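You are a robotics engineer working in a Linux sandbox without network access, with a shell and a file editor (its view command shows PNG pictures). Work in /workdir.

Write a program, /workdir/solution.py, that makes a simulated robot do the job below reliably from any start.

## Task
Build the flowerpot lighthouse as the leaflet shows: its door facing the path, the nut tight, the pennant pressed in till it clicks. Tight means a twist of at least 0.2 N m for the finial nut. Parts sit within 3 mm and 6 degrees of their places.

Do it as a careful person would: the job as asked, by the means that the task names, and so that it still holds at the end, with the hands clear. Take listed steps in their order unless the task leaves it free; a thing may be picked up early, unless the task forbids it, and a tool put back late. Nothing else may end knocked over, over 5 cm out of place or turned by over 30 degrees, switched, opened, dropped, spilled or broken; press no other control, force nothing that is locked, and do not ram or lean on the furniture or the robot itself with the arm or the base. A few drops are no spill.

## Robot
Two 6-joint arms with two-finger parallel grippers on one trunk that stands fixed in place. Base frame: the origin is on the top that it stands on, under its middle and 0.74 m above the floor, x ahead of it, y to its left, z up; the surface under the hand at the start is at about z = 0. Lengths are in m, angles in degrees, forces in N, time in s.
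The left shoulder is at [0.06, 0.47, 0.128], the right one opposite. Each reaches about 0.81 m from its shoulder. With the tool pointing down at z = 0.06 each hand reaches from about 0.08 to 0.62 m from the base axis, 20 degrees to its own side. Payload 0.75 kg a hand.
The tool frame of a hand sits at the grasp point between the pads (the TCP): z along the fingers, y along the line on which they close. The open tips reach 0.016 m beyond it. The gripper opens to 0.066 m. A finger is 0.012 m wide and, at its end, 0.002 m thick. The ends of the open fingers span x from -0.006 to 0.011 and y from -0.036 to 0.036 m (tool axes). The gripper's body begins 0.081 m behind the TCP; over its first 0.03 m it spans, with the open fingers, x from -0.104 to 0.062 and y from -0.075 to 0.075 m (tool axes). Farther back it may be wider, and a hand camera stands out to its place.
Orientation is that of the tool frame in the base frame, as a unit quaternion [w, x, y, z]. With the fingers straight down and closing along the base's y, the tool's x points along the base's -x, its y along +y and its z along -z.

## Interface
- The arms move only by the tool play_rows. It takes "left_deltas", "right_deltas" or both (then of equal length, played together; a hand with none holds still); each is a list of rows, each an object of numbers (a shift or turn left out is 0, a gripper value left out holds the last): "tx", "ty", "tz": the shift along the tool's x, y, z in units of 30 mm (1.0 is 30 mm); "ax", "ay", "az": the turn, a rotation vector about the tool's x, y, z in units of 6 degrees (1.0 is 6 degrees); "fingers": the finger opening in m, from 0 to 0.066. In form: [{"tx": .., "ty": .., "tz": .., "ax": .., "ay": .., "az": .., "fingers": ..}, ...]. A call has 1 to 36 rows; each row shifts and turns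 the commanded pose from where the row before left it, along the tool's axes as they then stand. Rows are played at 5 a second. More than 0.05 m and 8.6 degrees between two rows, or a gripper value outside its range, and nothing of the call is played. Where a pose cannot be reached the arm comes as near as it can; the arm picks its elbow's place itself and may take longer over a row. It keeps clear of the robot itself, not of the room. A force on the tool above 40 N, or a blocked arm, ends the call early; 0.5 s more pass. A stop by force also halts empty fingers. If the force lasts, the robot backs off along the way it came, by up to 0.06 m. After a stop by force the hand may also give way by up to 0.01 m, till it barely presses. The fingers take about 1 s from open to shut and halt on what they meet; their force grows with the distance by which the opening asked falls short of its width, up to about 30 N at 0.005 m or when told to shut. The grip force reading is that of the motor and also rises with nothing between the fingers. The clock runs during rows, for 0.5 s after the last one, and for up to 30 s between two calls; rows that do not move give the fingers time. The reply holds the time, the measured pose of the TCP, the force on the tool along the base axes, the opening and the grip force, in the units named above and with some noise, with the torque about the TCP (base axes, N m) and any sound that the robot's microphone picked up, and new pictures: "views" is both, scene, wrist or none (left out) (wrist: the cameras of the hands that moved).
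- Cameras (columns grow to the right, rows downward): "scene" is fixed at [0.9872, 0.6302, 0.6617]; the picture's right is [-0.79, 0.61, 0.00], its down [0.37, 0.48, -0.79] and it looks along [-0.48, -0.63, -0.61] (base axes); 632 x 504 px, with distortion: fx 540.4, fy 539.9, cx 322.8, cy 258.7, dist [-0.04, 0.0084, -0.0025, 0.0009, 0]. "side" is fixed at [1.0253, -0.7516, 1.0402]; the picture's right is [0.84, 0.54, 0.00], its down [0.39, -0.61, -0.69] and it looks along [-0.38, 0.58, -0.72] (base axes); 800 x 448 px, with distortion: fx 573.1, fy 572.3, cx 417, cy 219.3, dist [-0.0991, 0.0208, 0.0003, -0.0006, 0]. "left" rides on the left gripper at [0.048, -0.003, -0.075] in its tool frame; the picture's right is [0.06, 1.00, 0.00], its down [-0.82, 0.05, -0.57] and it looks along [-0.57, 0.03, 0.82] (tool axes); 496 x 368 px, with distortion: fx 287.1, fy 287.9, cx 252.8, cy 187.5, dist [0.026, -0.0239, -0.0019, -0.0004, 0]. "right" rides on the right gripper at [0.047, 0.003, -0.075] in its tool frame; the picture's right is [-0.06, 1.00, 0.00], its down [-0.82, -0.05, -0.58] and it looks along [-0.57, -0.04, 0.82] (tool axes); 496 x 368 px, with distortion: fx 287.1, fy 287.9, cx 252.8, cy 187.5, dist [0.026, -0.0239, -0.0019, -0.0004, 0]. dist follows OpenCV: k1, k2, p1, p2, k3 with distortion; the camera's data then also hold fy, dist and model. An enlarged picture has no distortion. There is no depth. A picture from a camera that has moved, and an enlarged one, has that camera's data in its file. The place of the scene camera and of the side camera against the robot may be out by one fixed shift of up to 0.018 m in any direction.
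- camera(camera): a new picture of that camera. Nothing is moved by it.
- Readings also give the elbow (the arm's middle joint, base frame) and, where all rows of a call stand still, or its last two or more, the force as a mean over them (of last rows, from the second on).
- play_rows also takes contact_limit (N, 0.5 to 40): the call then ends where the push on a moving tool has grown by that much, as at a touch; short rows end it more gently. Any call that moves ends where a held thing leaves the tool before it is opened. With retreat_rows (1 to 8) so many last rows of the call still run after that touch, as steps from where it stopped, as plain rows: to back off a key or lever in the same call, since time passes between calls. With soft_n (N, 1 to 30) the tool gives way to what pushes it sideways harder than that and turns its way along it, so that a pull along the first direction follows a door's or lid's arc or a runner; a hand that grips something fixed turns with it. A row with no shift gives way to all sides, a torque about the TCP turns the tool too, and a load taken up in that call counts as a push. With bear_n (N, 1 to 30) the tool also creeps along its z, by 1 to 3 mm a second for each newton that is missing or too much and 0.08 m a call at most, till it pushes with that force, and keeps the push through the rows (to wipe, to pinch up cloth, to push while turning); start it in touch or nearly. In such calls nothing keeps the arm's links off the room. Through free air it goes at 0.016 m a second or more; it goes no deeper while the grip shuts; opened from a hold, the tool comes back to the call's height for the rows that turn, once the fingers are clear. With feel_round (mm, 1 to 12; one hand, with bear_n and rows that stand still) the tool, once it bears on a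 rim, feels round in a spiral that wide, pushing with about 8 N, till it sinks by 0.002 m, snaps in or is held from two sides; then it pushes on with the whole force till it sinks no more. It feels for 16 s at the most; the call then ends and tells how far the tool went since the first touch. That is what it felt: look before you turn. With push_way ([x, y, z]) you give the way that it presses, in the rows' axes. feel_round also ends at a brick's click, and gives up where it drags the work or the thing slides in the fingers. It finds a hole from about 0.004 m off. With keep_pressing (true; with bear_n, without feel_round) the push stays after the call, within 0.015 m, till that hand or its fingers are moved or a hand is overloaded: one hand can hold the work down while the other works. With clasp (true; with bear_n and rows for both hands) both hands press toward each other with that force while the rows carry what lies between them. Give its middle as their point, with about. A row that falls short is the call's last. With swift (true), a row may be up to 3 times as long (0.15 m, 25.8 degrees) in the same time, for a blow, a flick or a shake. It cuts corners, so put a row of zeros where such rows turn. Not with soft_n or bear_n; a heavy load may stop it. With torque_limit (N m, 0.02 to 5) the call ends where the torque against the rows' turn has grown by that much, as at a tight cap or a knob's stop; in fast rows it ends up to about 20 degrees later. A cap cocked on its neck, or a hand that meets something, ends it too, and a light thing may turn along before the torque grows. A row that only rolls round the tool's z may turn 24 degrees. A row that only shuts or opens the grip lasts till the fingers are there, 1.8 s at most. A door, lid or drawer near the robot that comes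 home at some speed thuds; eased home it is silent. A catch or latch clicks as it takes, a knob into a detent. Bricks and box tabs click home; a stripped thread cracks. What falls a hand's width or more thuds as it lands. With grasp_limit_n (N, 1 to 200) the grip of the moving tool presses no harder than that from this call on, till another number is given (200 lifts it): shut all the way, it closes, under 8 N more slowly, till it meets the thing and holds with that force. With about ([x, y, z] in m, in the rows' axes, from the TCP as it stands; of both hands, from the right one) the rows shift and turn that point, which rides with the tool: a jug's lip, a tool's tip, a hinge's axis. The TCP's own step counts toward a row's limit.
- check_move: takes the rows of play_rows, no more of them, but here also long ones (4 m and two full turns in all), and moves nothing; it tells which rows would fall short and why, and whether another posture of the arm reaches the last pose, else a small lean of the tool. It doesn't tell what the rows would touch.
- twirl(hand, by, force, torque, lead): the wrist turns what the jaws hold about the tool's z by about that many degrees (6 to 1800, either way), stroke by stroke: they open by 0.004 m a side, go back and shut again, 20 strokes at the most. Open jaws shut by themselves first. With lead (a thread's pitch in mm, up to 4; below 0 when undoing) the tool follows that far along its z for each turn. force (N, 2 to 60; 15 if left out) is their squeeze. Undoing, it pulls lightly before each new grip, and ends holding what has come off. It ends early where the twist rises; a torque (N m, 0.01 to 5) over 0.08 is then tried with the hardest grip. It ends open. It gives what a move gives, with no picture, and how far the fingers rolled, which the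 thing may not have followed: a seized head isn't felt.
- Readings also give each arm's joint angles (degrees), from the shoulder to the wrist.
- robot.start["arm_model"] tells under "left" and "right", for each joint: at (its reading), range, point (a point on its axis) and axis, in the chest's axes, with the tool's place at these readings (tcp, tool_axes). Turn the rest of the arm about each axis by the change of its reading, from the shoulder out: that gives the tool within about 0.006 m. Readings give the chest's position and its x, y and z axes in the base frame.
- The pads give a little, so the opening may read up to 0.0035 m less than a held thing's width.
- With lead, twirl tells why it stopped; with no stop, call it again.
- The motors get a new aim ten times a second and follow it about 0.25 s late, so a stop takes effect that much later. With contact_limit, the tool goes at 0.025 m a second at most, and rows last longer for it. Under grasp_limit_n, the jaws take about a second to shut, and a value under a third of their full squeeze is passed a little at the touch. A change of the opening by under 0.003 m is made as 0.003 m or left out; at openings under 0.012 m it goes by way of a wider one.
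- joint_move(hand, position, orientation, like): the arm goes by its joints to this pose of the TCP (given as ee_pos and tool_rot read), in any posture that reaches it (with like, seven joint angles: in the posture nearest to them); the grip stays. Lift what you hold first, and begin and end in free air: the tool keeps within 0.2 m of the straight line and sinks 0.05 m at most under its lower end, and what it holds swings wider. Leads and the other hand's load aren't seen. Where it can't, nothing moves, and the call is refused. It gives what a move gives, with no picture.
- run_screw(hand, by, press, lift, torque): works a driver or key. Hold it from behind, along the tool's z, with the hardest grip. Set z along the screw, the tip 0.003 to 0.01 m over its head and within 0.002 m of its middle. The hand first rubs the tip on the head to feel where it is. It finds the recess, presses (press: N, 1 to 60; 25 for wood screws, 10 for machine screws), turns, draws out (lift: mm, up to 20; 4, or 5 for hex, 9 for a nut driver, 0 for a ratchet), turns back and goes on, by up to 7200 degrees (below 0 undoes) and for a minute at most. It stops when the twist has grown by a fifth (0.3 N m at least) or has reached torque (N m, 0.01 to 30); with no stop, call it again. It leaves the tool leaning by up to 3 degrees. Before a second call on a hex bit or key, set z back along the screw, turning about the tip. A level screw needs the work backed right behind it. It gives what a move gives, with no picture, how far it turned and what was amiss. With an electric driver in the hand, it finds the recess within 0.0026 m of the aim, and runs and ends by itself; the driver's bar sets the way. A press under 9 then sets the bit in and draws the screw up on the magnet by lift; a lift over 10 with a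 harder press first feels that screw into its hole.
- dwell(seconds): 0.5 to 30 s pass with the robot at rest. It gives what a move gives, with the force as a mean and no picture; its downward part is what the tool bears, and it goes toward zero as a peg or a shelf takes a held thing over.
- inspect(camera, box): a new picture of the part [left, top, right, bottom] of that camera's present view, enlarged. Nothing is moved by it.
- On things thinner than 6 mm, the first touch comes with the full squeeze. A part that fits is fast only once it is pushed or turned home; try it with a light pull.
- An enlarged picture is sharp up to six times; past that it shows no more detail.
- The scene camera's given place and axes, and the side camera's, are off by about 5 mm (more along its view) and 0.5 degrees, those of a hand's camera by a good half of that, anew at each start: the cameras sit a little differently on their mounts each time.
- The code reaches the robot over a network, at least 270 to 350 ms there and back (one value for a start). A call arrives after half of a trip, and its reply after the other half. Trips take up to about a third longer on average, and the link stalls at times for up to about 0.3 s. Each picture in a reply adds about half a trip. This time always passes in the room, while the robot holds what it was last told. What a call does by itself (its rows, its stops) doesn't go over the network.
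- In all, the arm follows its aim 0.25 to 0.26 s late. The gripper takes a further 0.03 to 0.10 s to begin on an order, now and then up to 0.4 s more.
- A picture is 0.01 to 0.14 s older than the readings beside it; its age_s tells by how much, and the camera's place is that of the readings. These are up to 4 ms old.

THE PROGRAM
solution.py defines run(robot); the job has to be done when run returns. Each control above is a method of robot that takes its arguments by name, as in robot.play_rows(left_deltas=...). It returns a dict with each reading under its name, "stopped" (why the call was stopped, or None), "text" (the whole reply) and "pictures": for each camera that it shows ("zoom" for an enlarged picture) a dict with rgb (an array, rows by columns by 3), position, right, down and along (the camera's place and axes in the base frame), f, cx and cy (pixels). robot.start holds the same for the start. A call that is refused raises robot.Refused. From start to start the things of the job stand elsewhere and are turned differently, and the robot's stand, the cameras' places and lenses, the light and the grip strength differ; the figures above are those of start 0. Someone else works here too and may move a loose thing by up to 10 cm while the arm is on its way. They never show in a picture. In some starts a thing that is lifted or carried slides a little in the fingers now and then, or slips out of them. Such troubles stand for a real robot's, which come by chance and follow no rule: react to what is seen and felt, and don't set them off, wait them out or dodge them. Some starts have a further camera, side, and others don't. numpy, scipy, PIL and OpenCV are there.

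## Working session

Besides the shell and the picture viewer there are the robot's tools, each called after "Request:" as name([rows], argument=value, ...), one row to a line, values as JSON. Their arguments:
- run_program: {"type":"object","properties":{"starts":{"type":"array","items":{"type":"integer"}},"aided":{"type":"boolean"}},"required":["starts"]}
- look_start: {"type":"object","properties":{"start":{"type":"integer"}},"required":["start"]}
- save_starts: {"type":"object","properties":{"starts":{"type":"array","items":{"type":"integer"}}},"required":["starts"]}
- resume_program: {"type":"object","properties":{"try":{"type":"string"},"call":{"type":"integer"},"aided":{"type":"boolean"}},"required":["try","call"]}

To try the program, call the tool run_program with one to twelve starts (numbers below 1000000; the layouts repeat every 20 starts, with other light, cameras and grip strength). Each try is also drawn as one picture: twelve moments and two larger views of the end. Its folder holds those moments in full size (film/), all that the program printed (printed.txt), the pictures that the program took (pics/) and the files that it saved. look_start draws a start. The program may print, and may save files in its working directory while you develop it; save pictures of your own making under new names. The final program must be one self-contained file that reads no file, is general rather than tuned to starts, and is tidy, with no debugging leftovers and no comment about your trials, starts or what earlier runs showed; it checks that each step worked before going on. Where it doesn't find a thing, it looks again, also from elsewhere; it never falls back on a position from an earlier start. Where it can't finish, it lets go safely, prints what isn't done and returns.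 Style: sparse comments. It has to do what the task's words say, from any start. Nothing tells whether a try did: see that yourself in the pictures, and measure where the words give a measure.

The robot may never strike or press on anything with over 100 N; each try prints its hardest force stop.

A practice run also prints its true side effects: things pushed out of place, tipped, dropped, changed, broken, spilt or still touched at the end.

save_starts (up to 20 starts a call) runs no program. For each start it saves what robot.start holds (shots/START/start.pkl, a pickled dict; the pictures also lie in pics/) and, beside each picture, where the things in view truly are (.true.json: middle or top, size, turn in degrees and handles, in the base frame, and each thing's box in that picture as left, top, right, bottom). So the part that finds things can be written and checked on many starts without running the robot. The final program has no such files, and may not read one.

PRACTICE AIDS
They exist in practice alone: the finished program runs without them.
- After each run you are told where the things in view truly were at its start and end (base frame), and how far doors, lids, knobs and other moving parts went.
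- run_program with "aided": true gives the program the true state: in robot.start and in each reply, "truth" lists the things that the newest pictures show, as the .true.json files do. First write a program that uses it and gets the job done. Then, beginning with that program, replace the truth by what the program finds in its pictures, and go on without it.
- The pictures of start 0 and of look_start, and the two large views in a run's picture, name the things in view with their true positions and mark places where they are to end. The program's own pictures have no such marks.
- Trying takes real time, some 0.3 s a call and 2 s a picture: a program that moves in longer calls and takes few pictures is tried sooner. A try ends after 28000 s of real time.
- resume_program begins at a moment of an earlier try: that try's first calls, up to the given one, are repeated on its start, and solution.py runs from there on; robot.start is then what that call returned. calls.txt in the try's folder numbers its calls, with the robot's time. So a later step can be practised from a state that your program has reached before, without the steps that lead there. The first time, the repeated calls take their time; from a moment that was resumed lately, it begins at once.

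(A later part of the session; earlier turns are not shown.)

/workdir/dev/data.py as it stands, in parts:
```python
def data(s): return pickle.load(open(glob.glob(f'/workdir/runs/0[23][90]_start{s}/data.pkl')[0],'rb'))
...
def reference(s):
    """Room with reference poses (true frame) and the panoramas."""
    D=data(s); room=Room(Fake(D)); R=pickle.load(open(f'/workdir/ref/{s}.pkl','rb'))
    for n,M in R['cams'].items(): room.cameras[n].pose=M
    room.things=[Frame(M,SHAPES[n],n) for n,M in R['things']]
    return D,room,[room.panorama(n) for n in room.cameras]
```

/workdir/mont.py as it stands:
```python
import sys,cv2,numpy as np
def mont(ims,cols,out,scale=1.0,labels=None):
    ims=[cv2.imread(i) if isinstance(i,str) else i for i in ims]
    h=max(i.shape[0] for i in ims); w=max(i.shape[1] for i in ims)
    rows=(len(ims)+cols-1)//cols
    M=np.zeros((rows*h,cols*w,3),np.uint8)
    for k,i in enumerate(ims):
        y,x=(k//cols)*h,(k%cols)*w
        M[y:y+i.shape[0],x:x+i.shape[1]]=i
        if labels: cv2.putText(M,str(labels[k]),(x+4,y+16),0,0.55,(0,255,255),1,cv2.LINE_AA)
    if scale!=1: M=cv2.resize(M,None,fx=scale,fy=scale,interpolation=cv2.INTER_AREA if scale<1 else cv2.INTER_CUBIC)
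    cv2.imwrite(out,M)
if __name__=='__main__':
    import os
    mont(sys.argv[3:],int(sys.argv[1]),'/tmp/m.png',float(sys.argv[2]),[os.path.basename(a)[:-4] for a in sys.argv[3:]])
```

```bash
cd /workdir; cat src/e_room.py src/g_plan.py
```

```text
# ---------------------------------------------------------------- the room

LEVER = np.array([0.6, 0.6, 0.45, 0.2, 0.25, 0.1])
WARY = {"hand": 15 * MM, "finger": 15 * MM, "arm": 20 * MM, "leaflet": 10 * MM}


def patch(link, points, margin):
    middle = (points.min(0) + points.max(0)) / 2
    return link, points, margin, middle, (norm(points - middle, axis=1) + margin).max()


@functools.cache
def arm_patches(opening):
    """Groups of points on the arm: their link, how far each is to stay from things, and a ball round them."""
    patches = [patch(k, shape.skin(20 * MM)[0], 10 * MM) for k, shape in LINKS.items()]
    points = np.vstack([PALM.skin(9 * MM)[0], *(solid.corners for solid in PALM.solids)])
    patches += [patch(5, points[pick], 3 * MM) for pick in (points[:, 2] < -0.15, (points[:, 2] >= -0.15)
                & (points[:, 0] < -0.03), (points[:, 2] >= -0.15) & (points[:, 0] >= -0.03))]
    for side, shape in FINGERS.items():
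        points = np.vstack([shape.skin(4 * MM)[0], shape.solids[0].corners])
        patches.append(patch(5, points + (0, side * opening / 2, 0), np.maximum(-points[:, 2] * 0.035, 0)))
    return patches


class Obstacles:
    """The table and some things as they stand now."""

    def __init__(self, things):
        self.shapes, self.back = [t.shape for t in things], inv(np.array([t.pose for t in things]))
        self.boxes, self.wary = np.array([s.box for s in self.shapes]), [WARY.get(t.name, 0) for t in things]

    def clearance(self, arm, q, opening, load=None, plenty=12 * MM, too_little=-1):
        """How far the arm and its load stay from everything; exact only between too little and plenty."""
        links, patches = arm.chain.links(q), arm_patches(round(opening, 3))
        if load is not None:
            patches = [*patches, patch(5, carry(load.local, load.shape.skin(6 * MM)[0]), 0)]
        middles, radii = np.array([carry(links[p[0]], p[3]) for p in patches]), np.array([p[4] for p in patches])
        least = plenty
        for i in np.flatnonzero(middles[:, 2] - radii < plenty):
            link, points, margin = patches[i][:3]
            least = min(least, (points @ links[link][2, :3] + links[link][2, 3] - margin).min())
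        local = middles @ self.back[:, :3, :3].transpose(0, 2, 1) + self.back[:, None, :3, 3]
        bound = norm(local - local.clip(self.boxes[:, :1], self.boxes[:, 1:]), axis=2) - radii - np.c_[self.wary]
        for k, i in zip(*np.unravel_index(np.argsort(bound, None), bound.shape)):
            if bound[k, i] > least or least < too_little:
                break
            link, points, margin = patches[i][:3]
            points, margin = carry(self.back[k] @ links[link], points), np.broadcast_to(margin, len(points))
            near = norm(points - points.clip(*self.boxes[k]), axis=1) < max(least, 0) + margin + self.wary[k] + MM
            if near.any():
                least = min(least, (self.shapes[k].distance(points[near]) - margin[near]).min() - self.wary[k])
        return least


class Room:
    """The fixed cameras, the things on the table and both arms."""

    def __init__(self, robot):
        self.robot, self.things = robot, []
        self.arms = [Arm(robot, name) for name in ("left", "right")]
        self.lenses = {name: robot.start["pictures"][name] for name in ("scene", "side")
                       if name in robot.start["pictures"]}
        self.cameras = {name: Frame(camera_pose(lens)) for name, lens in self.lenses.items()}

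    def named(self, *names):
        return [thing for thing in self.things if thing.name in names]

    @property
    def base(self):
        return self.named("base")[0]

    @property
    def landmarks(self):
        return [t for t in self.things if t.name not in ("leaflet", "clutter", "tube")]

    def bodies(self, but=None):
        return [frame for arm in self.arms if arm is not but for frame in arm.body]

    # ------------------------------------------------------------ seeing

    def pixels(self, name, points):
        """Where points lie in a fixed camera's own picture, and how far away they are."""
        lens, p = self.lenses[name], carry(inv(self.cameras[name].pose), points)
        u = p[..., :2] / p[..., 2:]
        bulge = 1 + lens["dist"][0] * np.sum(u * u, -1, keepdims=True)
        return u * bulge * lens["f"] + (lens["cx"], lens["cy"]), p[..., 2]

    def enlarge(self, name, centre, share):
        size = np.array(self.lenses[name]["rgb"].shape[1::-1])
        half = size * share / 2
        centre = np.clip(centre, half, size - half)
        box = np.r_[centre - half, centre + half].round().astype(int).tolist()
        return self.robot.inspect(camera=name, box=box)["pictures"]["zoom"]

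    def zoom(self, name, point, radius):
        lens, (centre, distance) = self.lenses[name], self.pixels(name, point)
        share = np.clip(2 * radius / distance * lens["f"] / len(lens["rgb"]), 1 / 6, 1)
        return View(self.enlarge(name, centre, share), self.cameras[name], self.bodies())

    def panorama(self, name):
        """The whole work area, stitched from enlarged pictures."""
        whole = View(self.robot.camera(camera=name)["pictures"][name], self.cameras[name])
        area = grid((0.22, 0.74), (-0.52, 0.53), 0.02)
        u, distance = self.pixels(name, np.vstack([area, area + UP * 0.06]))
        u = u[((u > 0) & (u < whole.size)).all(1)]
        scale = np.clip(np.median(distance) / whole.f[0] / (0.6 * MM), 2, 5)
        low, span = u.min(0), np.ptp(u, axis=0)
        count = np.ceil(span * scale / whole.size / 0.95).astype(int)
        f, c = whole.f[0] * scale, (whole.c - low + 15) * scale

        def pasted(rgb, own_f, own_c):
            shape = ((span + 30) * scale).astype(int).tolist()
            return cv2.warpAffine(rgb, np.c_[np.diag(f / own_f), c - f / own_f * own_c], shape)

        rgb = pasted(whole.rgb, whole.f, whole.c)
        for k in np.ndindex(*count):
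            centre = low + (np.array(k) + 0.5) / count * span
            if (np.abs(u - centre) < span / count / 2).all(1).sum() > 8:
                tile = View(self.enlarge(name, centre, 1 / scale), None)
                new = pasted(np.dstack([tile.rgb, np.full(tile.size[::-1], 255, np.uint8)]), tile.f, tile.c)
                inside = new[..., 3] == 255
                gain = np.median((rgb[inside][::9, 1] + 1.0) / (new[inside][::9, 1] + 1.0))
                rgb[inside] = np.minimum(new[inside][:, :3] * gain, 255)
        return View({"rgb": rgb, "f": f, "cx": c[0], "cy": c[1]}, self.cameras[name], self.bodies())

    def watch(self, point, radius=0.05):
        return [self.zoom(name, point, radius) for name in self.cameras]

    def observe(self, arm, point, loose, radius=0.05, wrist=True):
        """Fits the hand and some things (thing: spread) to fresh pictures of a point; tells how well these match."""
        views = self.watch(point, radius) + ([arm.view()] if wrist else [])
        fingers, start = list(arm.fingers.values()), arm.hand.local
        still = [t for t in self.landmarks if t not in loose and t is not arm.held]
        means = {frame: frame.local for frame in (arm.hand, *loose)}
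        for thing, sigma in loose.items():
            own = views[-1:] if thing is arm.held and wrist else views[:len(self.cameras)]
            locate(thing, [t for t in self.things if thing in t.lineage()], own, sigma, self.things)
        locate(arm.hand, [*loose, *still, *fingers], views, spread(2, 0.7), self.things, 1, 0.65)
        doubt = fit([*loose, *still, *fingers], views, {arm.hand: spread(2, 0.7)} | loose, self.things, (4, 3, 2),
                    means)
        scores = {thing: match(thing, views, self.things)[0] for thing in loose}
        LOG(self, "observe", arm, views, loose, scores, gap(start, arm.hand.local))  # DEV
        arm.sighted(doubt[arm.hand] if wrist else None)
        return scores

    def learn(self, arm):
        """Finds the errors of an arm from what its camera sees in a few postures."""
        postures = []
        while len(postures) < 25:
            bearing = arm.sign * RNG.uniform(10, 45) * DEG
            point = arm.shoulder * [1, 1, 0] + rz(bearing) @ [RNG.uniform(0.3, 0.48), 0, RNG.uniform(0.17, 0.3)]
            q = arm.solve(leaning(point, bearing + RNG.uniform(-0.6, 0.6), RNG.uniform(0, 30) * DEG))
            if q is not None and self.obstacles(arm).clearance(arm, q, WIDE, None, 0.05) > 0.045:
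                seen = carry(inv(arm.chain.tool(q) @ arm.mount), np.array([t.middle for t in self.landmarks]))
                postures.append((np.sum(norm(seen[:, :2] / [0.75, 0.55], axis=1) < seen[:, 2]), q))
        postures = [q for _, q in sorted(postures, key=lambda p: -p[0])[:15]]
        for _ in range(8):
            known = [s[0] for s in arm.sightings]
            if len(known) == 4:
                return
            q = postures.pop(int(np.argmax([min([norm(q - k) for k in known], default=0) for q in postures])))
            self.travel(arm, q, WIDE, 0.04)
            view, sigma = arm.view(), spread(8, 3) / (1 + len(known) / 2)
            score = locate(arm.hand, self.landmarks, [view], sigma, self.things, 4, 0.6)
            LOG(self, "learn", arm, [view], self.landmarks, score, gap(arm.chain.tool(arm.q), arm.hand.local))  # DEV
            if score > 0.4:
                arm.sighted(fit(self.landmarks, [view], {arm.hand: spread(8, 3)}, self.things, (3, 2))[arm.hand])
                arm.find_fingers(view, self.things)
        raise Trouble(f"the {arm.name} camera does not recognise the table")

    # ------------------------------------------------------------ keeping clear

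    def obstacles(self, arm, skip=(), other_arm=True):
        others = self.things + self.bodies(arm) * other_arm
        return Obstacles([thing for thing in others if thing not in skip and thing is not arm.held])

    def route(self, arm, goal, opening, margin):
        """Postures that lead to the goal along clear straight lines in the joints."""
        obstacles = self.obstacles(arm)
        ends = [(arm.chain.tool(q), obstacles.clearance(arm, q, opening, arm.held, margin + 2 * MM))
                for q in (arm.q, goal)]

        def clear(q):
            M = arm.chain.tool(q)
            need = min(margin, *(c - 2 * MM + 0.15 * norm(gap(M, E)[:3]) for E, c in ends))
            return obstacles.clearance(arm, q, opening, arm.held, need + MM, need) > need

        def open_way(i, j):
            if (i, j) not in known:
                steps = arm.sweep(nodes[i], nodes[j], 18 * MM)
                known[i, j] = all(clear(steps[k]) for k in RNG.permutation(len(steps)))
            return known[i, j]

        nodes, known = [arm.q, goal], {}
        for batch in range(6):
            for _ in range(12 * bool(batch)):
                M = arm.chain.tool(arm.q + (goal - arm.q) * RNG.choice([0, 1, RNG.random()]))
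                back = unit((arm.shoulder - M[:3, 3]) * [1, 1, 0])
                M = shifted(M, UP * RNG.uniform(0.03, max(0.33 - M[2, 3], 0.08)) + back * RNG.uniform(0, 0.04 * batch)
                            + RNG.normal(size=3) * 0.01 * batch)
                if (q := arm.solve(M)) is not None and clear(q):
                    nodes.append(q)
            ways = [(0, *via, 1) for n in range(3) for via in itertools.permutations(range(2, len(nodes)), n)]
            ways.sort(key=lambda w: sum(0.15 + norm((nodes[i] - nodes[j]) * LEVER) for i, j in zip(w, w[1:])))
            for way in ways:
                legs = list(zip(way, way[1:]))
                if all(known.get(leg, True) for leg in legs) and all(open_way(*leg) for leg in legs):
                    return [nodes[i] for i in way]
        raise Trouble(f"no clear way for the {arm.name} arm")

    def travel(self, arm, goal, opening=None, margin=0.025):
        arm.chain = Chain(arm.sign, arm.errors)
        way = self.route(arm, goal, max(arm.opening, opening or 0), margin)
        arm.follow([q for a, b in zip(way, way[1:]) for q in arm.sweep(a, b) + [b]], opening)

    def park(self, arm):
        goal = arm.solve(leaning(arm.shoulder * [1, 1, 0] + [0.27, 0, 0.25], 0, 10 * DEG))
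        if np.abs(goal - arm.q).max() > 5 * DEG:
            self.travel(arm, goal)


# ---------------------------------------------------------------- choosing grasps

GRIPS = {  # height of the pads on the part and its width there, in mm
    "large": [(54, 56)], "medium": [(46, 49)], "small": [(38, 42)], "spacer": [(26, 19), (19, 19)],
    "saucer": [(10, 58)], "bead": [(15, 23), (11, 23)], "tube": [(22, 38.4)], "roof": [(10, 50)],
    "tree": [(25, 26)], "nut": [(10, 26)], "pennant": [(17, 13)], "hut": [(18, 49)],
}
TURNS = np.arange(36) * 10 * DEG
STANDOFF, TIGHT = 0.05, 0.8 * MM


class Grasp:
    """A way to hold a part: a hand pose in the part's frame, still free to turn about the part's axis."""

    def __init__(self, name, height, width, lean, flip, depth):
        self.name, self.width, self.lean, self.flip = name, width * MM, lean * DEG, flip
        self.hand = (leaning(UP * height * MM, 0, lean * DEG) @ pose(rz(np.pi * flip))
                     @ pose(p=(-3.4 * MM, 0, -depth * MM)))
        self.cost = 0.6 * flip + 0.15 * (depth - 10) + 0.3 * ((height, width) != GRIPS[name][0])

    def at(self, M, turn):
        return M @ pose(rz(turn)) @ self.hand

    def span(self, turn):
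        return 32 * MM if self.name == "hut" and abs(np.sin(turn)) > 0.5 else self.width

    def opening(self, turn):
        return min(self.span(turn) + 16 * MM, WIDE)


def grasps(name):
    return sorted((Grasp(name, *grip, lean, flip, depth) for grip in GRIPS[name] for flip in (0, 1)
                   for lean in (0, 15, 30, 40, 47, 52, 56, 60, 66, 75, 90) for depth in (10, 14)),
                  key=lambda g: g.cost)


def strain(q):
    """How awkward postures are."""
    _, _, elbow, roll, bend, twist = np.moveaxis(q, -1, 0) / DEG
    over = [(50 - elbow) / 10, (22 - abs(bend)) / 10, (bend - 105) / 8, (-bend - 85) / 8, (abs(twist) - 145) / 10]
    return np.nan_to_num(np.sum(np.maximum(over, 0) ** 2, 0) + (roll / 100) ** 2, nan=np.inf)


def backed(M, distance=STANDOFF):
    return M @ pose(p=(0, 0, -distance))


class Visit:
    """The cost of a hand coming to a part that rests at a pose, and lifting it, for each turn of a grasp."""

    def __init__(self, arm, grasp, at, rise, obstacles):
        self.arm, self.grasp, self.obstacles, self.checked = arm, grasp, obstacles, set()
        M = grasp.at(at, TURNS)
        self.q = arm.chain.solve(np.array([M, backed(M, 0.02), backed(M)]
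                                          + [shifted(M, UP * rise * share) for share in (0.25, 0.5, 1)]))
        self.cost = strain(self.q).max(0) + 0.003 * (np.ptp(self.q, axis=0) / DEG / 4).max(1) ** 2
        self.cost[(M[:, 2, 2] > 0.1) | np.isnan(self.cost) | (grasp.name == "hut") & (np.arange(36) % 9 > 0)] = np.inf

    def check(self, k):
        self.checked.add(k)
        least, opening = 10 * MM, self.grasp.opening(TURNS[k])
        for n, spare in enumerate(np.array([0, 1, 4, 1, 1, 4]) * MM):
            if least > TIGHT:
                least = self.obstacles[n > 2].clearance(self.arm, self.q[n, k], opening, None, least + spare,
                                                        TIGHT + spare) - spare
        self.cost[k] += (2 * MM / least) ** 2 if least > TIGHT else np.inf


def best_pair(start, end, turn_cost, limit):
    """The cheapest turns of a grasp at both ends of a carry; clearances are checked only as they matter."""
    between = turn_cost(wrap(TURNS[None] - TURNS[:, None]))
    while True:
        total = start.cost[:, None] + end.cost + between
        a, b = np.unravel_index(np.argmin(total), total.shape)
        if not total[a, b] < limit:
            return None
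        if b not in end.checked:
            end.check(b)
        elif a not in start.checked:
            start.check(a)
        else:
            return total[a, b], TURNS[a], TURNS[b]


def turn_cost(name):
    if name == "hut":
        return lambda turn: np.where(np.abs(np.sin(turn)) < 0.01, 0, np.inf)
    return lambda turn: np.abs(turn) * (0.5 if name in ("large", "pennant") else 0)


def plan_carry(room, part, start, end, rise, limit=12):
    """The best (cost, arm, grasp, turn at the start, turn at the end) to carry a part between two poses."""
    others, best, options = [t for t in room.things if t is not part], None, []
    around = [(Obstacles([*others, Frame(at, part.shape)]), Obstacles(others)) for at in (start, end)]
    for arm, grasp in itertools.product(room.arms, grasps(part.name)):
        if max(norm((M[:3, 3] - arm.shoulder)[:2]) for M in (start, end)) < 0.82:
            here, there = Visit(arm, grasp, start, 0.05, around[0]), Visit(arm, grasp, end, rise, around[1])
            options.append((grasp.cost + here.cost.min() + there.cost.min(), arm, grasp, here, there))
    for bound, arm, grasp, here, there in sorted(options, key=lambda o: o[0]):
        if bound < limit and (pair := best_pair(here, there, turn_cost(part.name), limit - grasp.cost)):
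            best = pair[0] + grasp.cost, arm, grasp, *pair[1:]
            limit = best[0] - 0.15
    return best
```

```bash
cd /workdir; cat src/h_job.py dev/harness.py dev/data.py dev/mkref.py dev/tools.py dev/load.py dev/steps.py
```

```text
# ---------------------------------------------------------------- the job

# name, seat on the base in mm, how far the part travels from first engaging to its seat, height of its mouth
STEPS = (("tree", (-69.5, -18.5, 12.5), 10, 0), ("hut", (71, -12, 22.5), 9, 0), ("large", (0, 0, 22.8), 150, 57),
         ("spacer", (0, 0, 84.8), 145, 0), ("medium", (0, 0, 73.8), 107, 49), ("spacer", (0, 0, 127.8), 102, 0),
         ("small", (0, 0, 124.8), 64, 41), ("saucer", (0, 0, 170.8), 59, 0), ("bead", (0, 0, 175.3), 55, 0),
         ("tube", (0, 0, 175.3), 55, 0), ("roof", (0, 0, 204.3), 26, 0), ("nut", (0, 0, 221.5), 8.5, 0),
         ("pennant", (0, 0, 236.5), 11, 0))
ON_TABLE = np.r_[0.7 * MM, 0.7 * MM, 0.2 * MM, 0.05 * DEG, 0.05 * DEG, 0.3 * DEG]


class Builder:
    def __init__(self, room):
        self.room = room

    def pick(self, arm, part, grasp, turn, force=15):
        room, opening = self.room, grasp.opening(turn)
        room.travel(arm, arm.solve(backed(grasp.at(part.pose, turn))), opening)
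        if room.observe(arm, part.middle, {part: spread(1.5, 2)}, 0.06)[part] < 0.4:
            raise Trouble(f"the {part.name} is not where it was")
        goal = grasp.at(part.pose, turn)
        arm.slide(shifted(backed(goal, 0.012), UP * 2 * MM))
        arm.settle(shifted(backed(goal, 0.012), UP * 2 * MM), 2 * MM, 3 * MM, 2 * DEG)
        arm.slide(goal)
        arm.settle(goal, 1.2 * MM, 1.5 * MM, 2 * DEG)
        say("   at grasp", gap(goal, arm.hand.pose) / spread(1, 1))  # DEV
        arm.grip(0, force)
        say("   shut", arm.opening, grasp.span(turn), arm.force, PX[0].last[arm.name + "_gripper_force"])  # DEV
        if abs(arm.opening - grasp.span(turn)) > 6 * MM:
            raise Trouble(f"the {part.name} is not between the fingers")
        part.ride(arm.hand)
        arm.held = part
        part.local = shifted(part.local, -carry(part.local, part.shape.middle * UP) * [0, 1, 0])
        arm.slide(shifted(arm.hand.pose, UP * 0.045))

    def let_go(self, arm, opening):
        arm.grip(opening)
        arm.play([arm.aim] * 2)
        arm.held.ride(None)
        arm.held = None

    def insert(self, arm, part, turn, seat, depth, mouth):
        room, base = self.room, self.room.base

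        def off():
            """Where the part's mouth is, from where it will be when the part is seated."""
            return carry(inv(base.pose) @ part.pose, UP * mouth) - seat - UP * mouth

        def raised(height):
            at = inv(base.pose) @ part.pose
            spin = np.round(yaw_of(at) / np.pi) * np.pi if part.name == "hut" else yaw_of(at)
            return base.pose @ pose(rz(spin), seat + UP * height) @ inv(part.local)

        def look(sigma, wrist=False):
            point = carry(base.pose, seat + UP * (off()[2] + part.shape.middle[2] / 2))
            room.observe(arm, point, {part: sigma, base: ON_TABLE}, 0.06, wrist)
            say("   seen", (off() - UP * depth) / MM, tilt_of(part.pose) / DEG, TRUE(part.name))  # DEV

        room.travel(arm, arm.solve(base.pose @ pose(rz(turn), seat + UP * (depth + mouth + 0.02)) @ inv(part.local)))
        look(spread(1.5, 3), True)
        for _ in range(8):
            if off()[2] > depth + 10 * MM:
                arm.slide(raised(depth + 6 * MM))
            arm.settle(raised(depth + 4 * MM), 0.5 * MM, 2 * MM, 1.5 * DEG, carry(part.pose, UP * mouth))
            look(spread(0.5, 1))
            if norm(off()[:2]) > 1 * MM:
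                continue
            arm.slide(raised(depth - 10 * MM), 4 * MM, learn=0)
            say("   lowered", (off() - UP * depth) / MM, arm.force)  # DEV
            look(spread(1, 2))
            if off()[2] < depth - 3 * MM or part.name in ("nut", "pennant"):
                break
            arm.slide(shifted(arm.hand.pose, UP * 5 * MM))
        else:
            raise Trouble(f"the {part.name} does not go in")
        if part.name in ("nut", "pennant"):
            return
        if off()[2] > 12 * MM:
            arm.slide(raised(5 * MM), learn=0)
        arm.slide(raised(-3 * MM), 3 * MM, learn=0)
        say("   seat", off() / MM, arm.force)  # DEV

    def arc(self, arm, M, axis, opening, skip):
        """How far a hand pose can turn about an upright axis, clockwise (below zero) and back."""
        obstacles, ends = self.room.obstacles(arm, skip), []
        for step in (-4 * DEG, 4 * DEG):
            angle, before = 0, arm.chain.solve(M)
            while abs(angle) < 100 * DEG:
                q = arm.chain.solve(turned_about(M, rz(angle + step), axis))
                if (strain(q) > max(2.5, strain(before)) or np.abs(q - before).max() > 15 * DEG
                        or obstacles.clearance(arm, q, opening) < 2 * MM):
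                    break
                angle, before = angle + step, q
            ends.append(angle)
        return ends

    def swivel(self, arm, M, axis, angle, sink=0, **how):
        """Turns the hand from a pose about an upright axis."""
        q, path = arm.q, []
        for t in eased(abs(angle) / (4 * DEG)):
            path.append(q := arm.chain.refine(shifted(turned_about(M, rz(angle * t), axis), -UP * sink * t), q))
        arm.follow(path, **how)

    def steady(self, arm):
        """Holds the base down with shut fingertips."""
        room, options = self.room, []
        obstacles = room.obstacles(arm, other_arm=False)
        for x, y, side, lean in itertools.product(range(-80, 81, 20), (-56, -28, 0, 28, 56), (-20, 0, 20), (35, 45, 55)):
            point = carry(room.base.pose, np.array([x, y, 29]) * MM)
            M = leaning(point, arm.bearing(point) + side * DEG, lean * DEG) @ pose(p=-FINGER_TIP[1])
            if (cost := strain(q := arm.chain.solve(M))) < 4 and obstacles.clearance(arm, q, 0.004, None, 7 * MM) > 5 * MM:
                aside = abs(np.sin(arm.bearing(point) - arm.bearing(room.base.middle))) * 0.6
                options.append((cost + np.hypot(x, y) / 30 + aside * 20 + abs(side) / 40, M))
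        M = min(options, key=lambda o: o[0])[1]
        room.travel(arm, arm.solve(shifted(backed(M, 0.02), UP * 0.02)), 0.004)
        room.observe(arm, M[:3, 3], {room.base: ON_TABLE}, 0.08)
        arm.slide(M)
        arm.settle(M, 2.5 * MM, 3 * MM, 3 * DEG)
        arm.slide(shifted(M, -UP * 8 * MM), 4 * MM, learn=0)
        arm.bear(-UP * 10)


# ================================================================ DEV harness
import pickle,time,os,sys,traceback,glob
np.set_printoptions(precision=1,suppress=True,linewidth=200,legacy="1.25")
NAMES={'lighthouse base':'base','large tower pot':'large','medium tower pot':'medium','small tower pot':'small','wooden spacer':'spacer','gallery saucer':'saucer','lamp bead':'bead','lantern tube':'tube','lantern roof':'roof','toy hut':'hut','toy tree':'tree','finial nut':'nut','blue pennant':'pennant','ware board':'board','leaflet':'leaflet'}
class Proxy:
    def __init__(s,r,n=0): s.r,s.n,s.start,s.clock,s.truth,s.last=r,n,r.start,0,{},None; s.take(r.start)
    def take(s,rep):
        s.clock=rep.get('clock',s.clock); s.last=rep if 'left_moment' in rep else s.last
        if rep.get('truth'): s.truth=rep['truth']
    def __getattr__(s,k):
        f=getattr(s.r,k)
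        if k=='Refused': return f
        def g(**kw):
            rep=f(**kw); s.n+=1; s.take(rep)
            snd=[l for l in rep.get('text','').split('\n') if 'sound' in l.lower() or 'heard' in l.lower()]
            if snd or rep.get('stopped'): say('   !!',snd,rep.get('stopped'))
            return rep
        return g
PX=[None]; LOGF=[None]; NPIC=[0]
def say(*a):
    if LOGF[0] is None: LOGF[0]=open('log.txt','a')
    p=PX[0]; print('[%d %.0fs]'%((p.n,p.clock) if p else (0,0)),*a,file=LOGF[0],flush=True)
def dev_overlay(view,things,others=(),size=None):
    im=view.rgb[:,:,::-1].copy(); g=np.clip(110/im.mean(),1,2.2); im=(255*(im/255.)**(1/g**0.8)).astype(np.uint8)
    for t in things:
        p,n=view.outline(t,[*things,*others],120)
        for u in view.project(p): cv2.circle(im,tuple(int(x*16) for x in u),14,(0,255,0) if t.name!='finger' else (255,0,255),-1,cv2.LINE_AA,4)
    return cv2.resize(im,None,fx=400/im.shape[0],fy=400/im.shape[0],interpolation=cv2.INTER_AREA)
def dev_save(tag,views,things,others=()):
    os.makedirs('dbg',exist_ok=True); im=np.hstack([dev_overlay(v,things,others) for v in views]); NPIC[0]+=1
    name='%04d_%s'%(PX[0].n if PX[0] else NPIC[0],tag); cv2.putText(im,name,(4,16),0,0.55,(0,255,255),1,cv2.LINE_AA); cv2.imwrite('dbg/'+name+'.jpg',im)
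def LOG(room,tag,arm,views,things,score,d):
    sc={t.name:round(float(s),2) for t,s in score.items()} if isinstance(score,dict) else round(float(score),2)
    say('  ',tag,arm.name if arm else '',sc,'moved',d/spread(1,1))
    dev_save(tag,views,list(dict.fromkeys([*things,*(room.named('base') if room else []),*(arm.fingers.values() if arm else [])])),room.things if room else ())
def JOINTS(arm,aim,way,goal,learn):
    with open('joints.txt','a') as f: print(arm.sign,learn,int(arm.held is not None),*np.r_[aim,way,goal,arm.q,arm.aim,arm.force,arm.moment,arm.push].round(6),file=f)
class Pk(pickle.Pickler):
    def persistent_id(s,o):
        if isinstance(o,Proxy): return ('robot',)
        if isinstance(o,type) and globals().get(o.__name__) is o and o.__module__==Proxy.__module__: return ('class',o.__name__)
        if isinstance(o,Shape):
            for k,v in SHAPES.items():
                if v is o: return ('SHAPES',k)
            for k,v in LINKS.items():
                if v is o: return ('LINKS',k)
            for k,v in FINGERS.items():
                if v is o: return ('FINGERS',k)
            if o is PALM: return ('class','PALM')
class Up(pickle.Unpickler):
    def persistent_load(s,p): return PX[0] if p[0]=='robot' else globals()[p[1]] if p[0]=='class' else globals()[p[0]][p[1]]
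def CHECK(state,label):
    with open('ck_%04d_%s.pkl'%(PX[0].n,label),'wb') as f: Pk(f,2).dump(state)
    say('== checkpoint',label)
def RESTORE(path):
    PX[0].n=int(os.path.basename(path)[3:7]); B=Up(open(path,'rb')).load()
    for a in B.room.arms: a.__dict__.setdefault('push',np.zeros(3))
    return B
def true_things(T):
    out=[]
    for t in T:
        if t['name'] in NAMES and 'size' in t and not any(norm(np.array(t['centre'])-o.t['centre'])<1e-6 for o in out) and abs(t['centre'][1])<0.6:
            n=NAMES[t['name']]; s=SHAPES[n]; R=rz(t['yaw']*DEG); c=np.array(t['centre'],float)-UP*0.0005
            f=Frame(pose(R,c-R@s.middle),s,n); f.t=t; out.append(f)
    return out
def aided_survey(room):
    T=list(PX[0].start['truth'])
    for a in room.arms: room.travel(a,a.solve(leaning(a.shoulder*[1,1,0]+[0.27,0,0.3],0,10*DEG)),WIDE)
    wide=[]
    for p in((0.52,-0.28,0.02),(0.52,0,0.08),(0.52,0.27,0.02)):
        for n in room.cameras: wide.append(room.zoom(n,np.array(p),0.2)); T+=PX[0].truth
    th=room.things=true_things(T)
    big=room.named('base','board'); up=[t for t in th if t.t['tilt']==0 and t.name not in('tube','board','base','leaflet')]
    m0={c:c.pose for c in room.cameras.values()}|{t:t.pose for t in th}
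    for c in room.cameras.values(): say('cam',locate(c,big+up,[v for v in wide if v.camera is c],spread(10,0.4),rounds=3,enough=0.6))
    fr={c:spread(15,0.6) for c in room.cameras.values()}|{t:np.r_[[1*MM]*2,.3*MM,1e-4,1e-4,1*DEG] for t in big+up}
    fit(big+up,wide,fr,means=m0); fit(big+up,wide,fr,means=m0)
    for t in th:
        if t.t['tilt']>0:
            views=room.watch(np.array(t.t['centre']),0.05); best=None; cen=np.array(t.t['centre'])
            for a in np.arange(0,360,30)*DEG:
              for sp in ((0,) if t.name not in('pennant',) else (90,-90)):
                R=rot(np.array([np.cos(a),np.sin(a),0])*t.t['tilt']*DEG)@rz(t.t['yaw']*DEG if t.name!='pennant' else a+(sp+90)*DEG)
                t.pose=pose(R,cen-R@t.shape.middle); hunt(t,[t],views,spread(2,8),th,200); fit([t],views,{t:spread(2,8)},th); s=match(t,views,th)[0]
                if best is None or s>best[0]: best=s,t.pose
            t.pose=best[1]
    say('things',[(t.name,round(match(t,wide,th)[0],2)) for t in th]); dev_save('survey',wide[:3],th); dev_save('survey2',wide[3:],th)
def TRUE(name):
    T=[t for t in PX[0].truth if NAMES.get(t['name'])==name and 'size' in t]
    return [(np.array(t['centre'])*1000,t['yaw'],t['tilt']) for t in T]
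def run(robot):
    PX[0]=Proxy(robot); t0=time.process_time()
    try: dev_main(PX[0])
    except Exception: say(traceback.format_exc()); print(traceback.format_exc()[-600:])
    print('cpu',time.process_time()-t0)
def data(s): return pickle.load(open(glob.glob(f'/workdir/runs/0[23][90]_start{s}/data.pkl')[0],'rb'))
class Fake:
    """Replays gathered tiles: an enlarged picture is the stored tile nearest to the box."""
    def __init__(s,D): s.D=D; s.start=D['start']
    def camera(s,camera): return {'pictures':{camera:s.start['pictures'][camera]}}
    def inspect(s,camera,box):
        L=s.start['pictures'][camera]; u=(np.reshape(box,(2,2)).mean(0)-(L['cx'],L['cy']))/L['f']; u=u/(1+L['dist'][0]*u@u)
        size=np.array(L['rgb'].shape[1::-1])
        return {'pictures':{'zoom':min((p for p,_ in s.D['tiles'][camera]),key=lambda p:norm((size/2-(p['cx'],p['cy']))/p['f']-u))}}
def all_truth(D):
    return list(D['start']['truth'])+[t for n in D['tiles'] for _,tr in D['tiles'][n] for t in tr or []]
def reference(s):
    """Room with reference poses (true frame) and the panoramas."""
    D=data(s); room=Room(Fake(D)); R=pickle.load(open(f'/workdir/ref/{s}.pkl','rb'))
    for n,M in R['cams'].items(): room.cameras[n].pose=M
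    room.things=[Frame(M,SHAPES[n],n) for n,M in R['things']]
    return D,room,[room.panorama(n) for n in room.cameras]
exec(open('/workdir/dev/load.py').read()); exec(open('/workdir/dev/data.py').read())
for s in map(int,sys.argv[1:]):
    t0=time.time(); D=data(s); room=Room(Fake(D)); views=[room.panorama(n) for n in room.cameras]; t1=time.time()-t0
    th=room.things=true_things(all_truth(D))
    for t in room.named('board'): t.pose=pose(t.pose[:3,:3],t.pose[:3,3]*[1,1,0])
    big=room.named('base','board'); up=[t for t in th if t.t['tilt']==0 and t.name not in('tube','board','base','leaflet')]
    m0={c:c.pose for c in room.cameras.values()}|{t:t.pose for t in th}
    sc=[locate(v.camera,big+up,[v],spread(10,0.4),rounds=6,enough=0.6) for v in views]
    fr={c:spread(15,0.6) for c in room.cameras.values()}|{t:np.r_[[1*MM]*2,.3*MM,1e-4,1e-4,1*DEG] for t in big+up}
    fit(big+up,views,fr,means=m0); fit(big+up,views,fr,means=m0)
    for t in th:
        if t.t['tilt']>0:
            best=None; cen=np.array(t.t['centre'])
            for a in np.arange(0,360,30)*DEG:
              for sp in ((0,) if t.name not in('pennant','hut') else (90,-90,0) if t.name=='hut' else (90,-90)):
                R=rot(np.array([np.cos(a),np.sin(a),0])*t.t['tilt']*DEG)@rz(t.t['yaw']*DEG if sp==0 else a+(sp+90)*DEG if t.name=='pennant' else a+sp*DEG)
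                t.pose=pose(R,cen-R@t.shape.middle); hunt(t,[t],views,spread(1.5,8),th,200); fit([t],views,{t:spread(1.5,8)},th); c=match(t,views,th)[0]
                if best is None or c>best[0]: best=c,t.pose
            t.pose=best[1]
    print(s,'%.1f %.0fs'%(t1,time.time()-t0),np.round(sc,2),[gap(m0[c],c.pose)[:3]/MM for c in room.cameras.values()],' '.join('%s %.2f'%(t.name,match(t,views,th)[0]) for t in th),flush=True)
    pickle.dump(dict(cams={n:c.pose for n,c in room.cameras.items()},things=[(t.name,t.pose) for t in th]),open(f'/workdir/ref/{s}.pkl','wb'))
import pickle,sys,glob,time,json,os
sys.path.insert(0,'/workdir')
from mont import mont
np.set_printoptions(precision=2,suppress=True,linewidth=200)
NAMES={'lighthouse base':'base','large tower pot':'large','medium tower pot':'medium','small tower pot':'small','wooden spacer':'spacer','gallery saucer':'saucer','lamp bead':'bead','lantern tube':'tube','lantern roof':'roof','toy hut':'hut','toy tree':'tree','finial nut':'nut','blue pennant':'pennant','ware board':'board'}
def overlay(view,things,others=(),zoom=1,crop=None,col=(0,255,0)):
    im=view.rgb[:,:,::-1].copy(); o=np.zeros(2)
    if crop is not None:
        c=view.project(things[0].middle); r=int(crop*things[0].shape.size/view.pixel(things[0].middle)); zoom=zoom/(2*r); o=np.round(c-r)
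        im=cv2.warpAffine(im,np.array([[zoom,0,-o[0]*zoom],[0,zoom,-o[1]*zoom]]),(int(round(2*r*zoom)),)*2,flags=cv2.INTER_CUBIC)
    elif zoom!=1: im=cv2.warpAffine(im,np.array([[zoom,0,0],[0,zoom,0.]]),tuple(int(x*zoom) for x in view.size),flags=cv2.INTER_CUBIC)
    g=np.clip(110/im.mean(),1,2.2); im=(255*(im/255.)**(1/g**0.8)).astype(np.uint8)
    for t in things:
        p,n=view.outline(t,[*things,*others])
        for u in (view.project(p)-o)*zoom: cv2.circle(im,tuple(int(x*16) for x in u),12,col,-1,cv2.LINE_AA,4)
    return im
def truth(s):
    out=[]
    for f in sorted(glob.glob(f'/workdir/shots/{s}/pics/*.true.json')):
        for t in json.load(open(f))['things']:
            if not any(o['centre']==t['centre'] for o in out): out.append(t)
    return out
import os,glob
os.environ['OMP_NUM_THREADS']=os.environ['OPENBLAS_NUM_THREADS']='1'
for _f in sorted(glob.glob('/workdir/src/*.py'))+['/workdir/dev/harness.py','/workdir/dev/tools.py']: exec(compile(open(_f).read(),_f,'exec'))
LOGF[0]=sys.stdout
def offline(path):
    class R: start={}
    PX[0]=Proxy(R()); return RESTORE(path)
def step(B,k):
    room=B.room; name,seat,depth,mouth=STEPS[k]; seat=np.array(seat)*MM; depth*=MM; mouth*=MM
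    part=[t for t in room.named(name) if t.parent is None][0]; t0=time.time()
    plan=plan_carry(room,part,part.pose,room.base.pose@pose(p=seat),depth+mouth+0.02,40)
    if plan is None: say('NO PLAN',name); return
    cost,arm,g,a,b=plan
    for o in room.arms:
        if o is not arm: room.park(o)
    say('plan',name,round(cost,2),arm.name,round(g.lean/DEG),g.flip,round(a/DEG),round(b/DEG),round(time.time()-t0,1)); B.pick(arm,part,g,a); opening=g.opening(a)
    B.insert(arm,part,b-a,seat,depth,mouth)
    if name in('nut','pennant'): CHECK(B,name+'_on'); return
    B.let_go(arm,opening); arm.slide(backed(arm.hand.pose))
    room.observe(arm,part.middle,{part:spread(1,2),room.base:ON_TABLE},0.07,False); part.ride(room.base)
    say('placed',name,part.local[:3,3]/MM,tilt_of(part.local)/DEG,yaw_of(part.local)/DEG,TRUE(name),TRUE('base')); CHECK(B,name)
```

```bash
cd /workdir; cat > /tmp/a.py <<'E'
exec(open('/workdir/dev/load.py').read()); exec(open('/workdir/dev/data.py').read())
for s in (3,7):
    D,room,views=reference(s)
    for k,v in enumerate(views):
        print(v.size); cv2.imwrite(f'/tmp/p{s}_{k}.png',v.rgb[:,:,::-1])
E
python3 /tmp/a.py; python3 mont.py 1 0.8 /tmp/p3_0.png /tmp/p3_1.png
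```

```text
[1758 1838]
[1664 1420]
[1637 1311]
[1617 1135]
```

View /tmp/m.png

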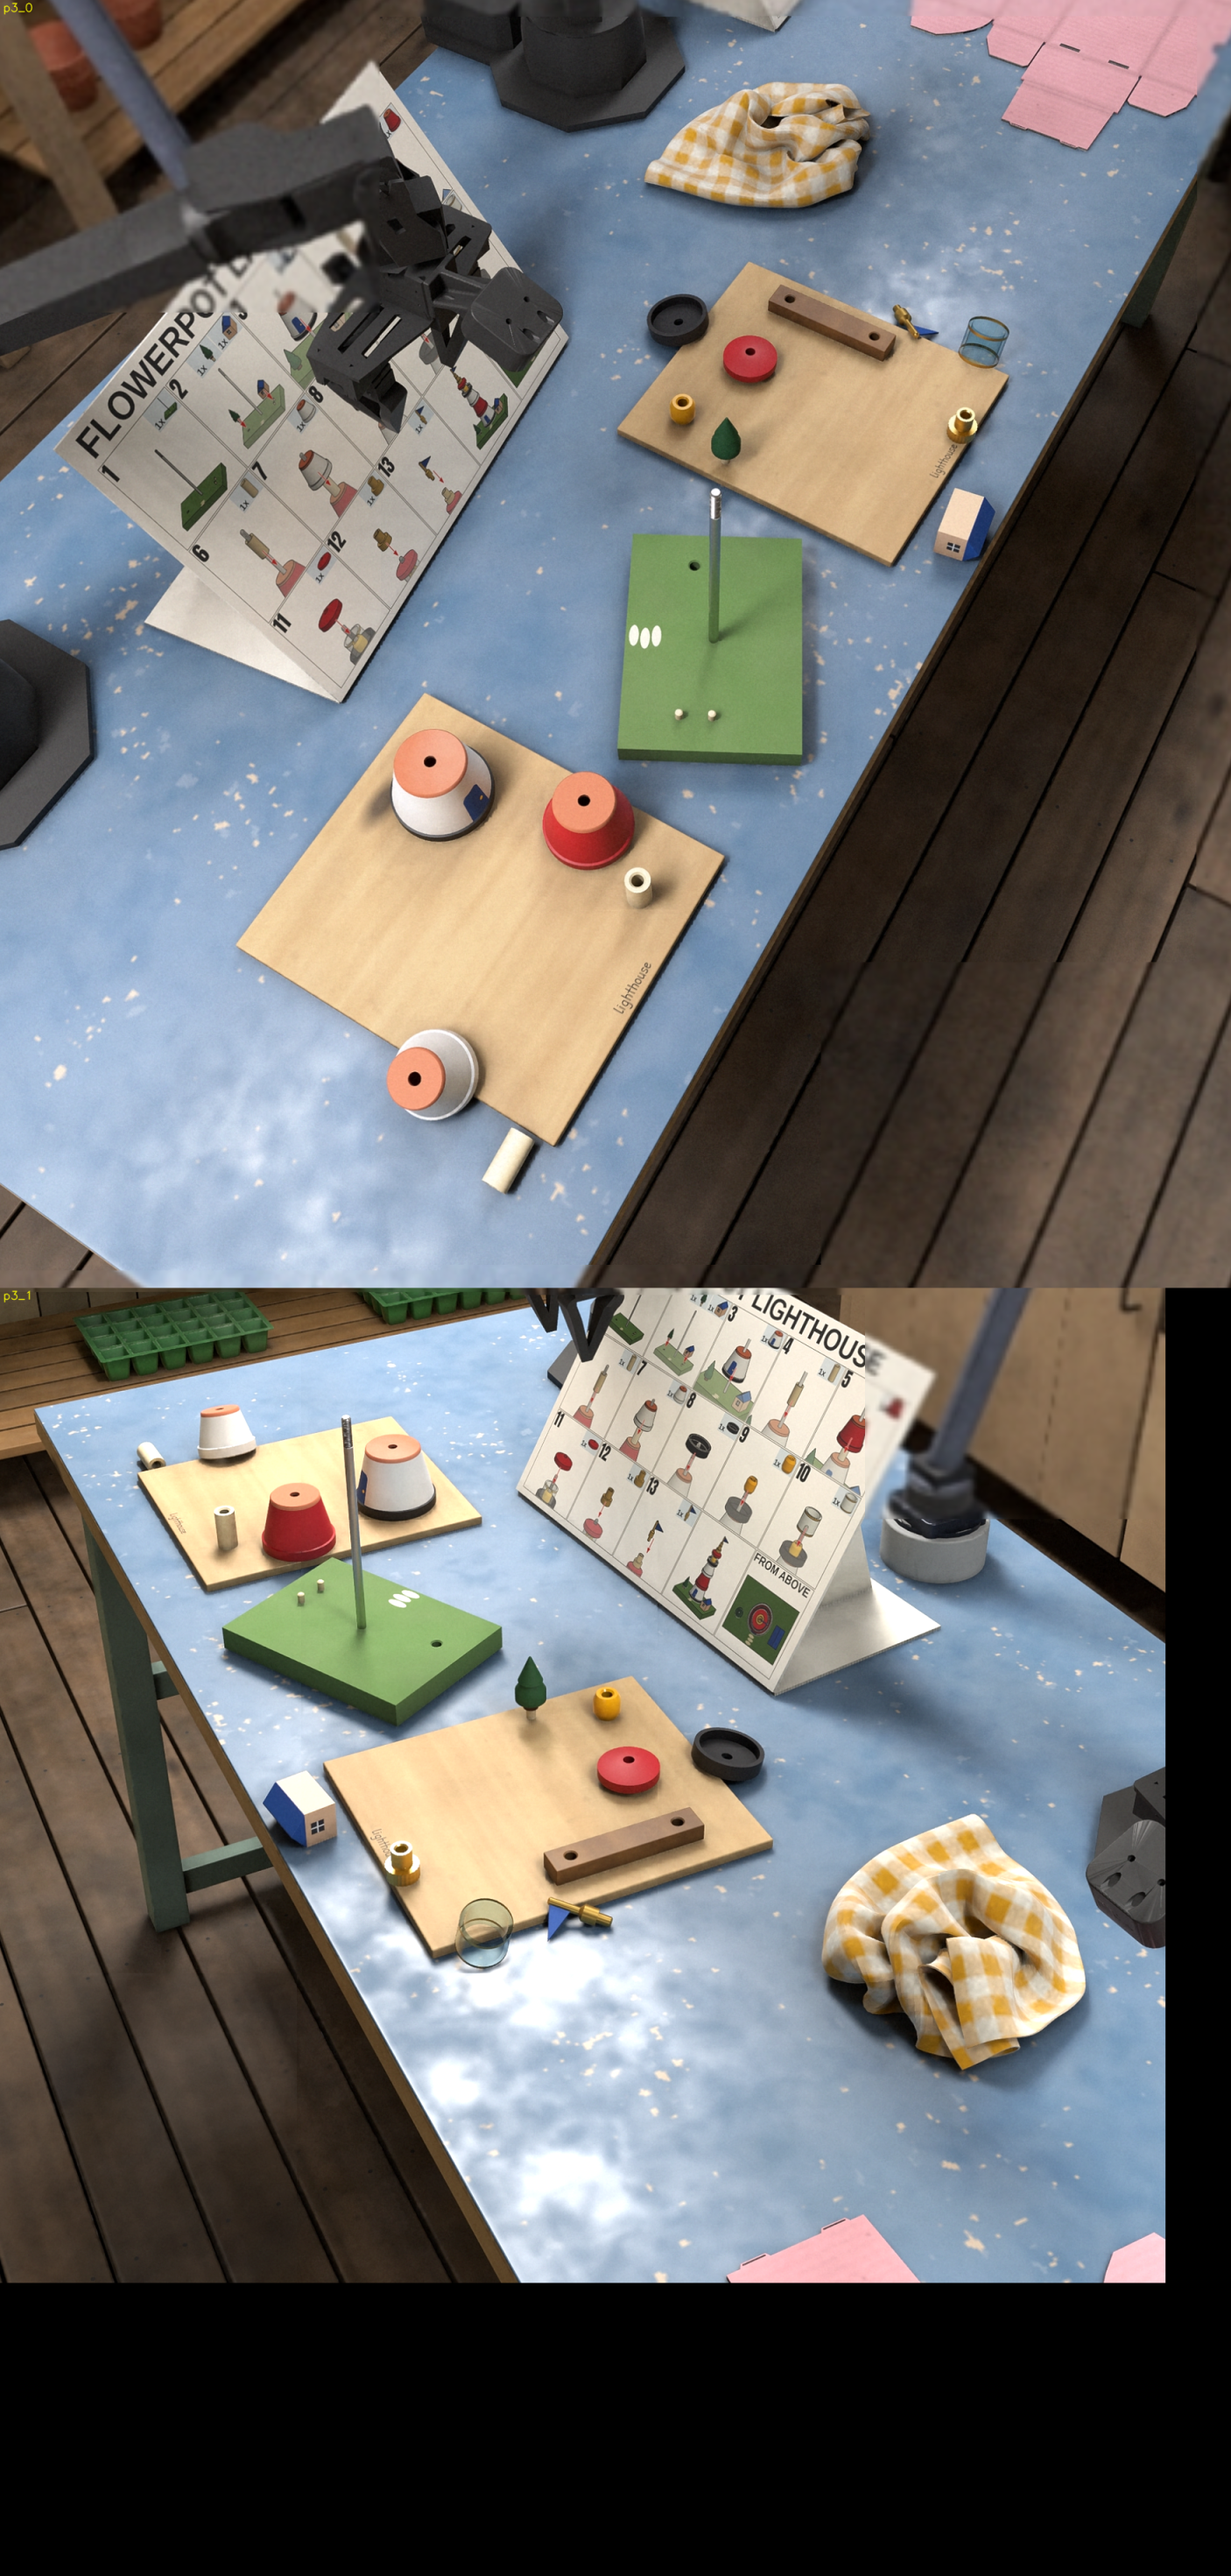

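Request:
save_starts(starts=[900020,900021,900022,900023,900024,900025,900026,900027,900028,900029,900030,900031,900032,900033,900034,900035,900036,900037,900038,900039])

```text
shots/900020: start.pkl, pics/000_scene.true.json, pics/000_right.true.json, pics/000_left.true.json, pics/000_side.true.json
shots/900021: start.pkl, pics/000_scene.true.json, pics/000_right.true.json, pics/000_left.true.json, pics/000_side.true.json
shots/900022: start.pkl, pics/000_scene.true.json, pics/000_right.true.json, pics/000_left.true.json, pics/000_side.true.json
shots/900023: start.pkl, pics/000_scene.true.json, pics/000_right.true.json, pics/000_left.true.json, pics/000_side.true.json
shots/900024: start.pkl, pics/000_scene.true.json, pics/000_right.true.json, pics/000_left.true.json, pics/000_side.true.json
shots/900025: start.pkl, pics/000_scene.true.json, pics/000_right.true.json, pics/000_left.true.json, pics/000_side.true.json
shots/900026: start.pkl, pics/000_scene.true.json, pics/000_right.true.json, pics/000_left.true.json, pics/000_side.true.json
shots/900027: start.pkl, pics/000_scene.true.json, pics/000_right.true.json, pics/000_left.true.json, pics/000_side.true.json
shots/900028: start.pkl, pics/000_scene.true.json, pics/000_right.true.json, pics/000_left.true.json, pics/000_side.true.json
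shots/900029: start.pkl, pics/000_scene.true.json, pics/000_right.true.json, pics/000_left.true.json, pics/000_side.true.json
shots/900030: start.pkl, pics/000_scene.true.json, pics/000_right.true.json, pics/000_left.true.json, pics/000_side.true.json
shots/900031: start.pkl, pics/000_scene.true.json, pics/000_right.true.json, pics/000_left.true.json, pics/000_side.true.json
shots/900032: start.pkl, pics/000_scene.true.json, pics/000_right.true.json, pics/000_left.true.json, pics/000_side.true.json
shots/900033: start.pkl, pics/000_scene.true.json, pics/000_right.true.json, pics/000_left.true.json, pics/000_side.true.json
shots/900034: start.pkl, pics/000_scene.true.json, pics/000_right.true.json, pics/000_left.true.json, pics/000_side.true.json
shots/900035: start.pkl, pics/000_scene.true.json, pics/000_right.true.json, pics/000_left.true.json, pics/000_side.true.json
shots/900036: start.pkl, pics/000_scene.true.json, pics/000_right.true.json, pics/000_left.true.json, pics/000_side.true.json
shots/900037: start.pkl, pics/000_scene.true.json, pics/000_right.true.json, pics/000_left.true.json, pics/000_side.true.json
shots/900038: start.pkl, pics/000_scene.true.json, pics/000_right.true.json, pics/000_left.true.json, pics/000_side.true.json
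shots/900039: start.pkl, pics/000_scene.true.json, pics/000_right.true.json, pics/000_left.true.json, pics/000_side.true.json
```

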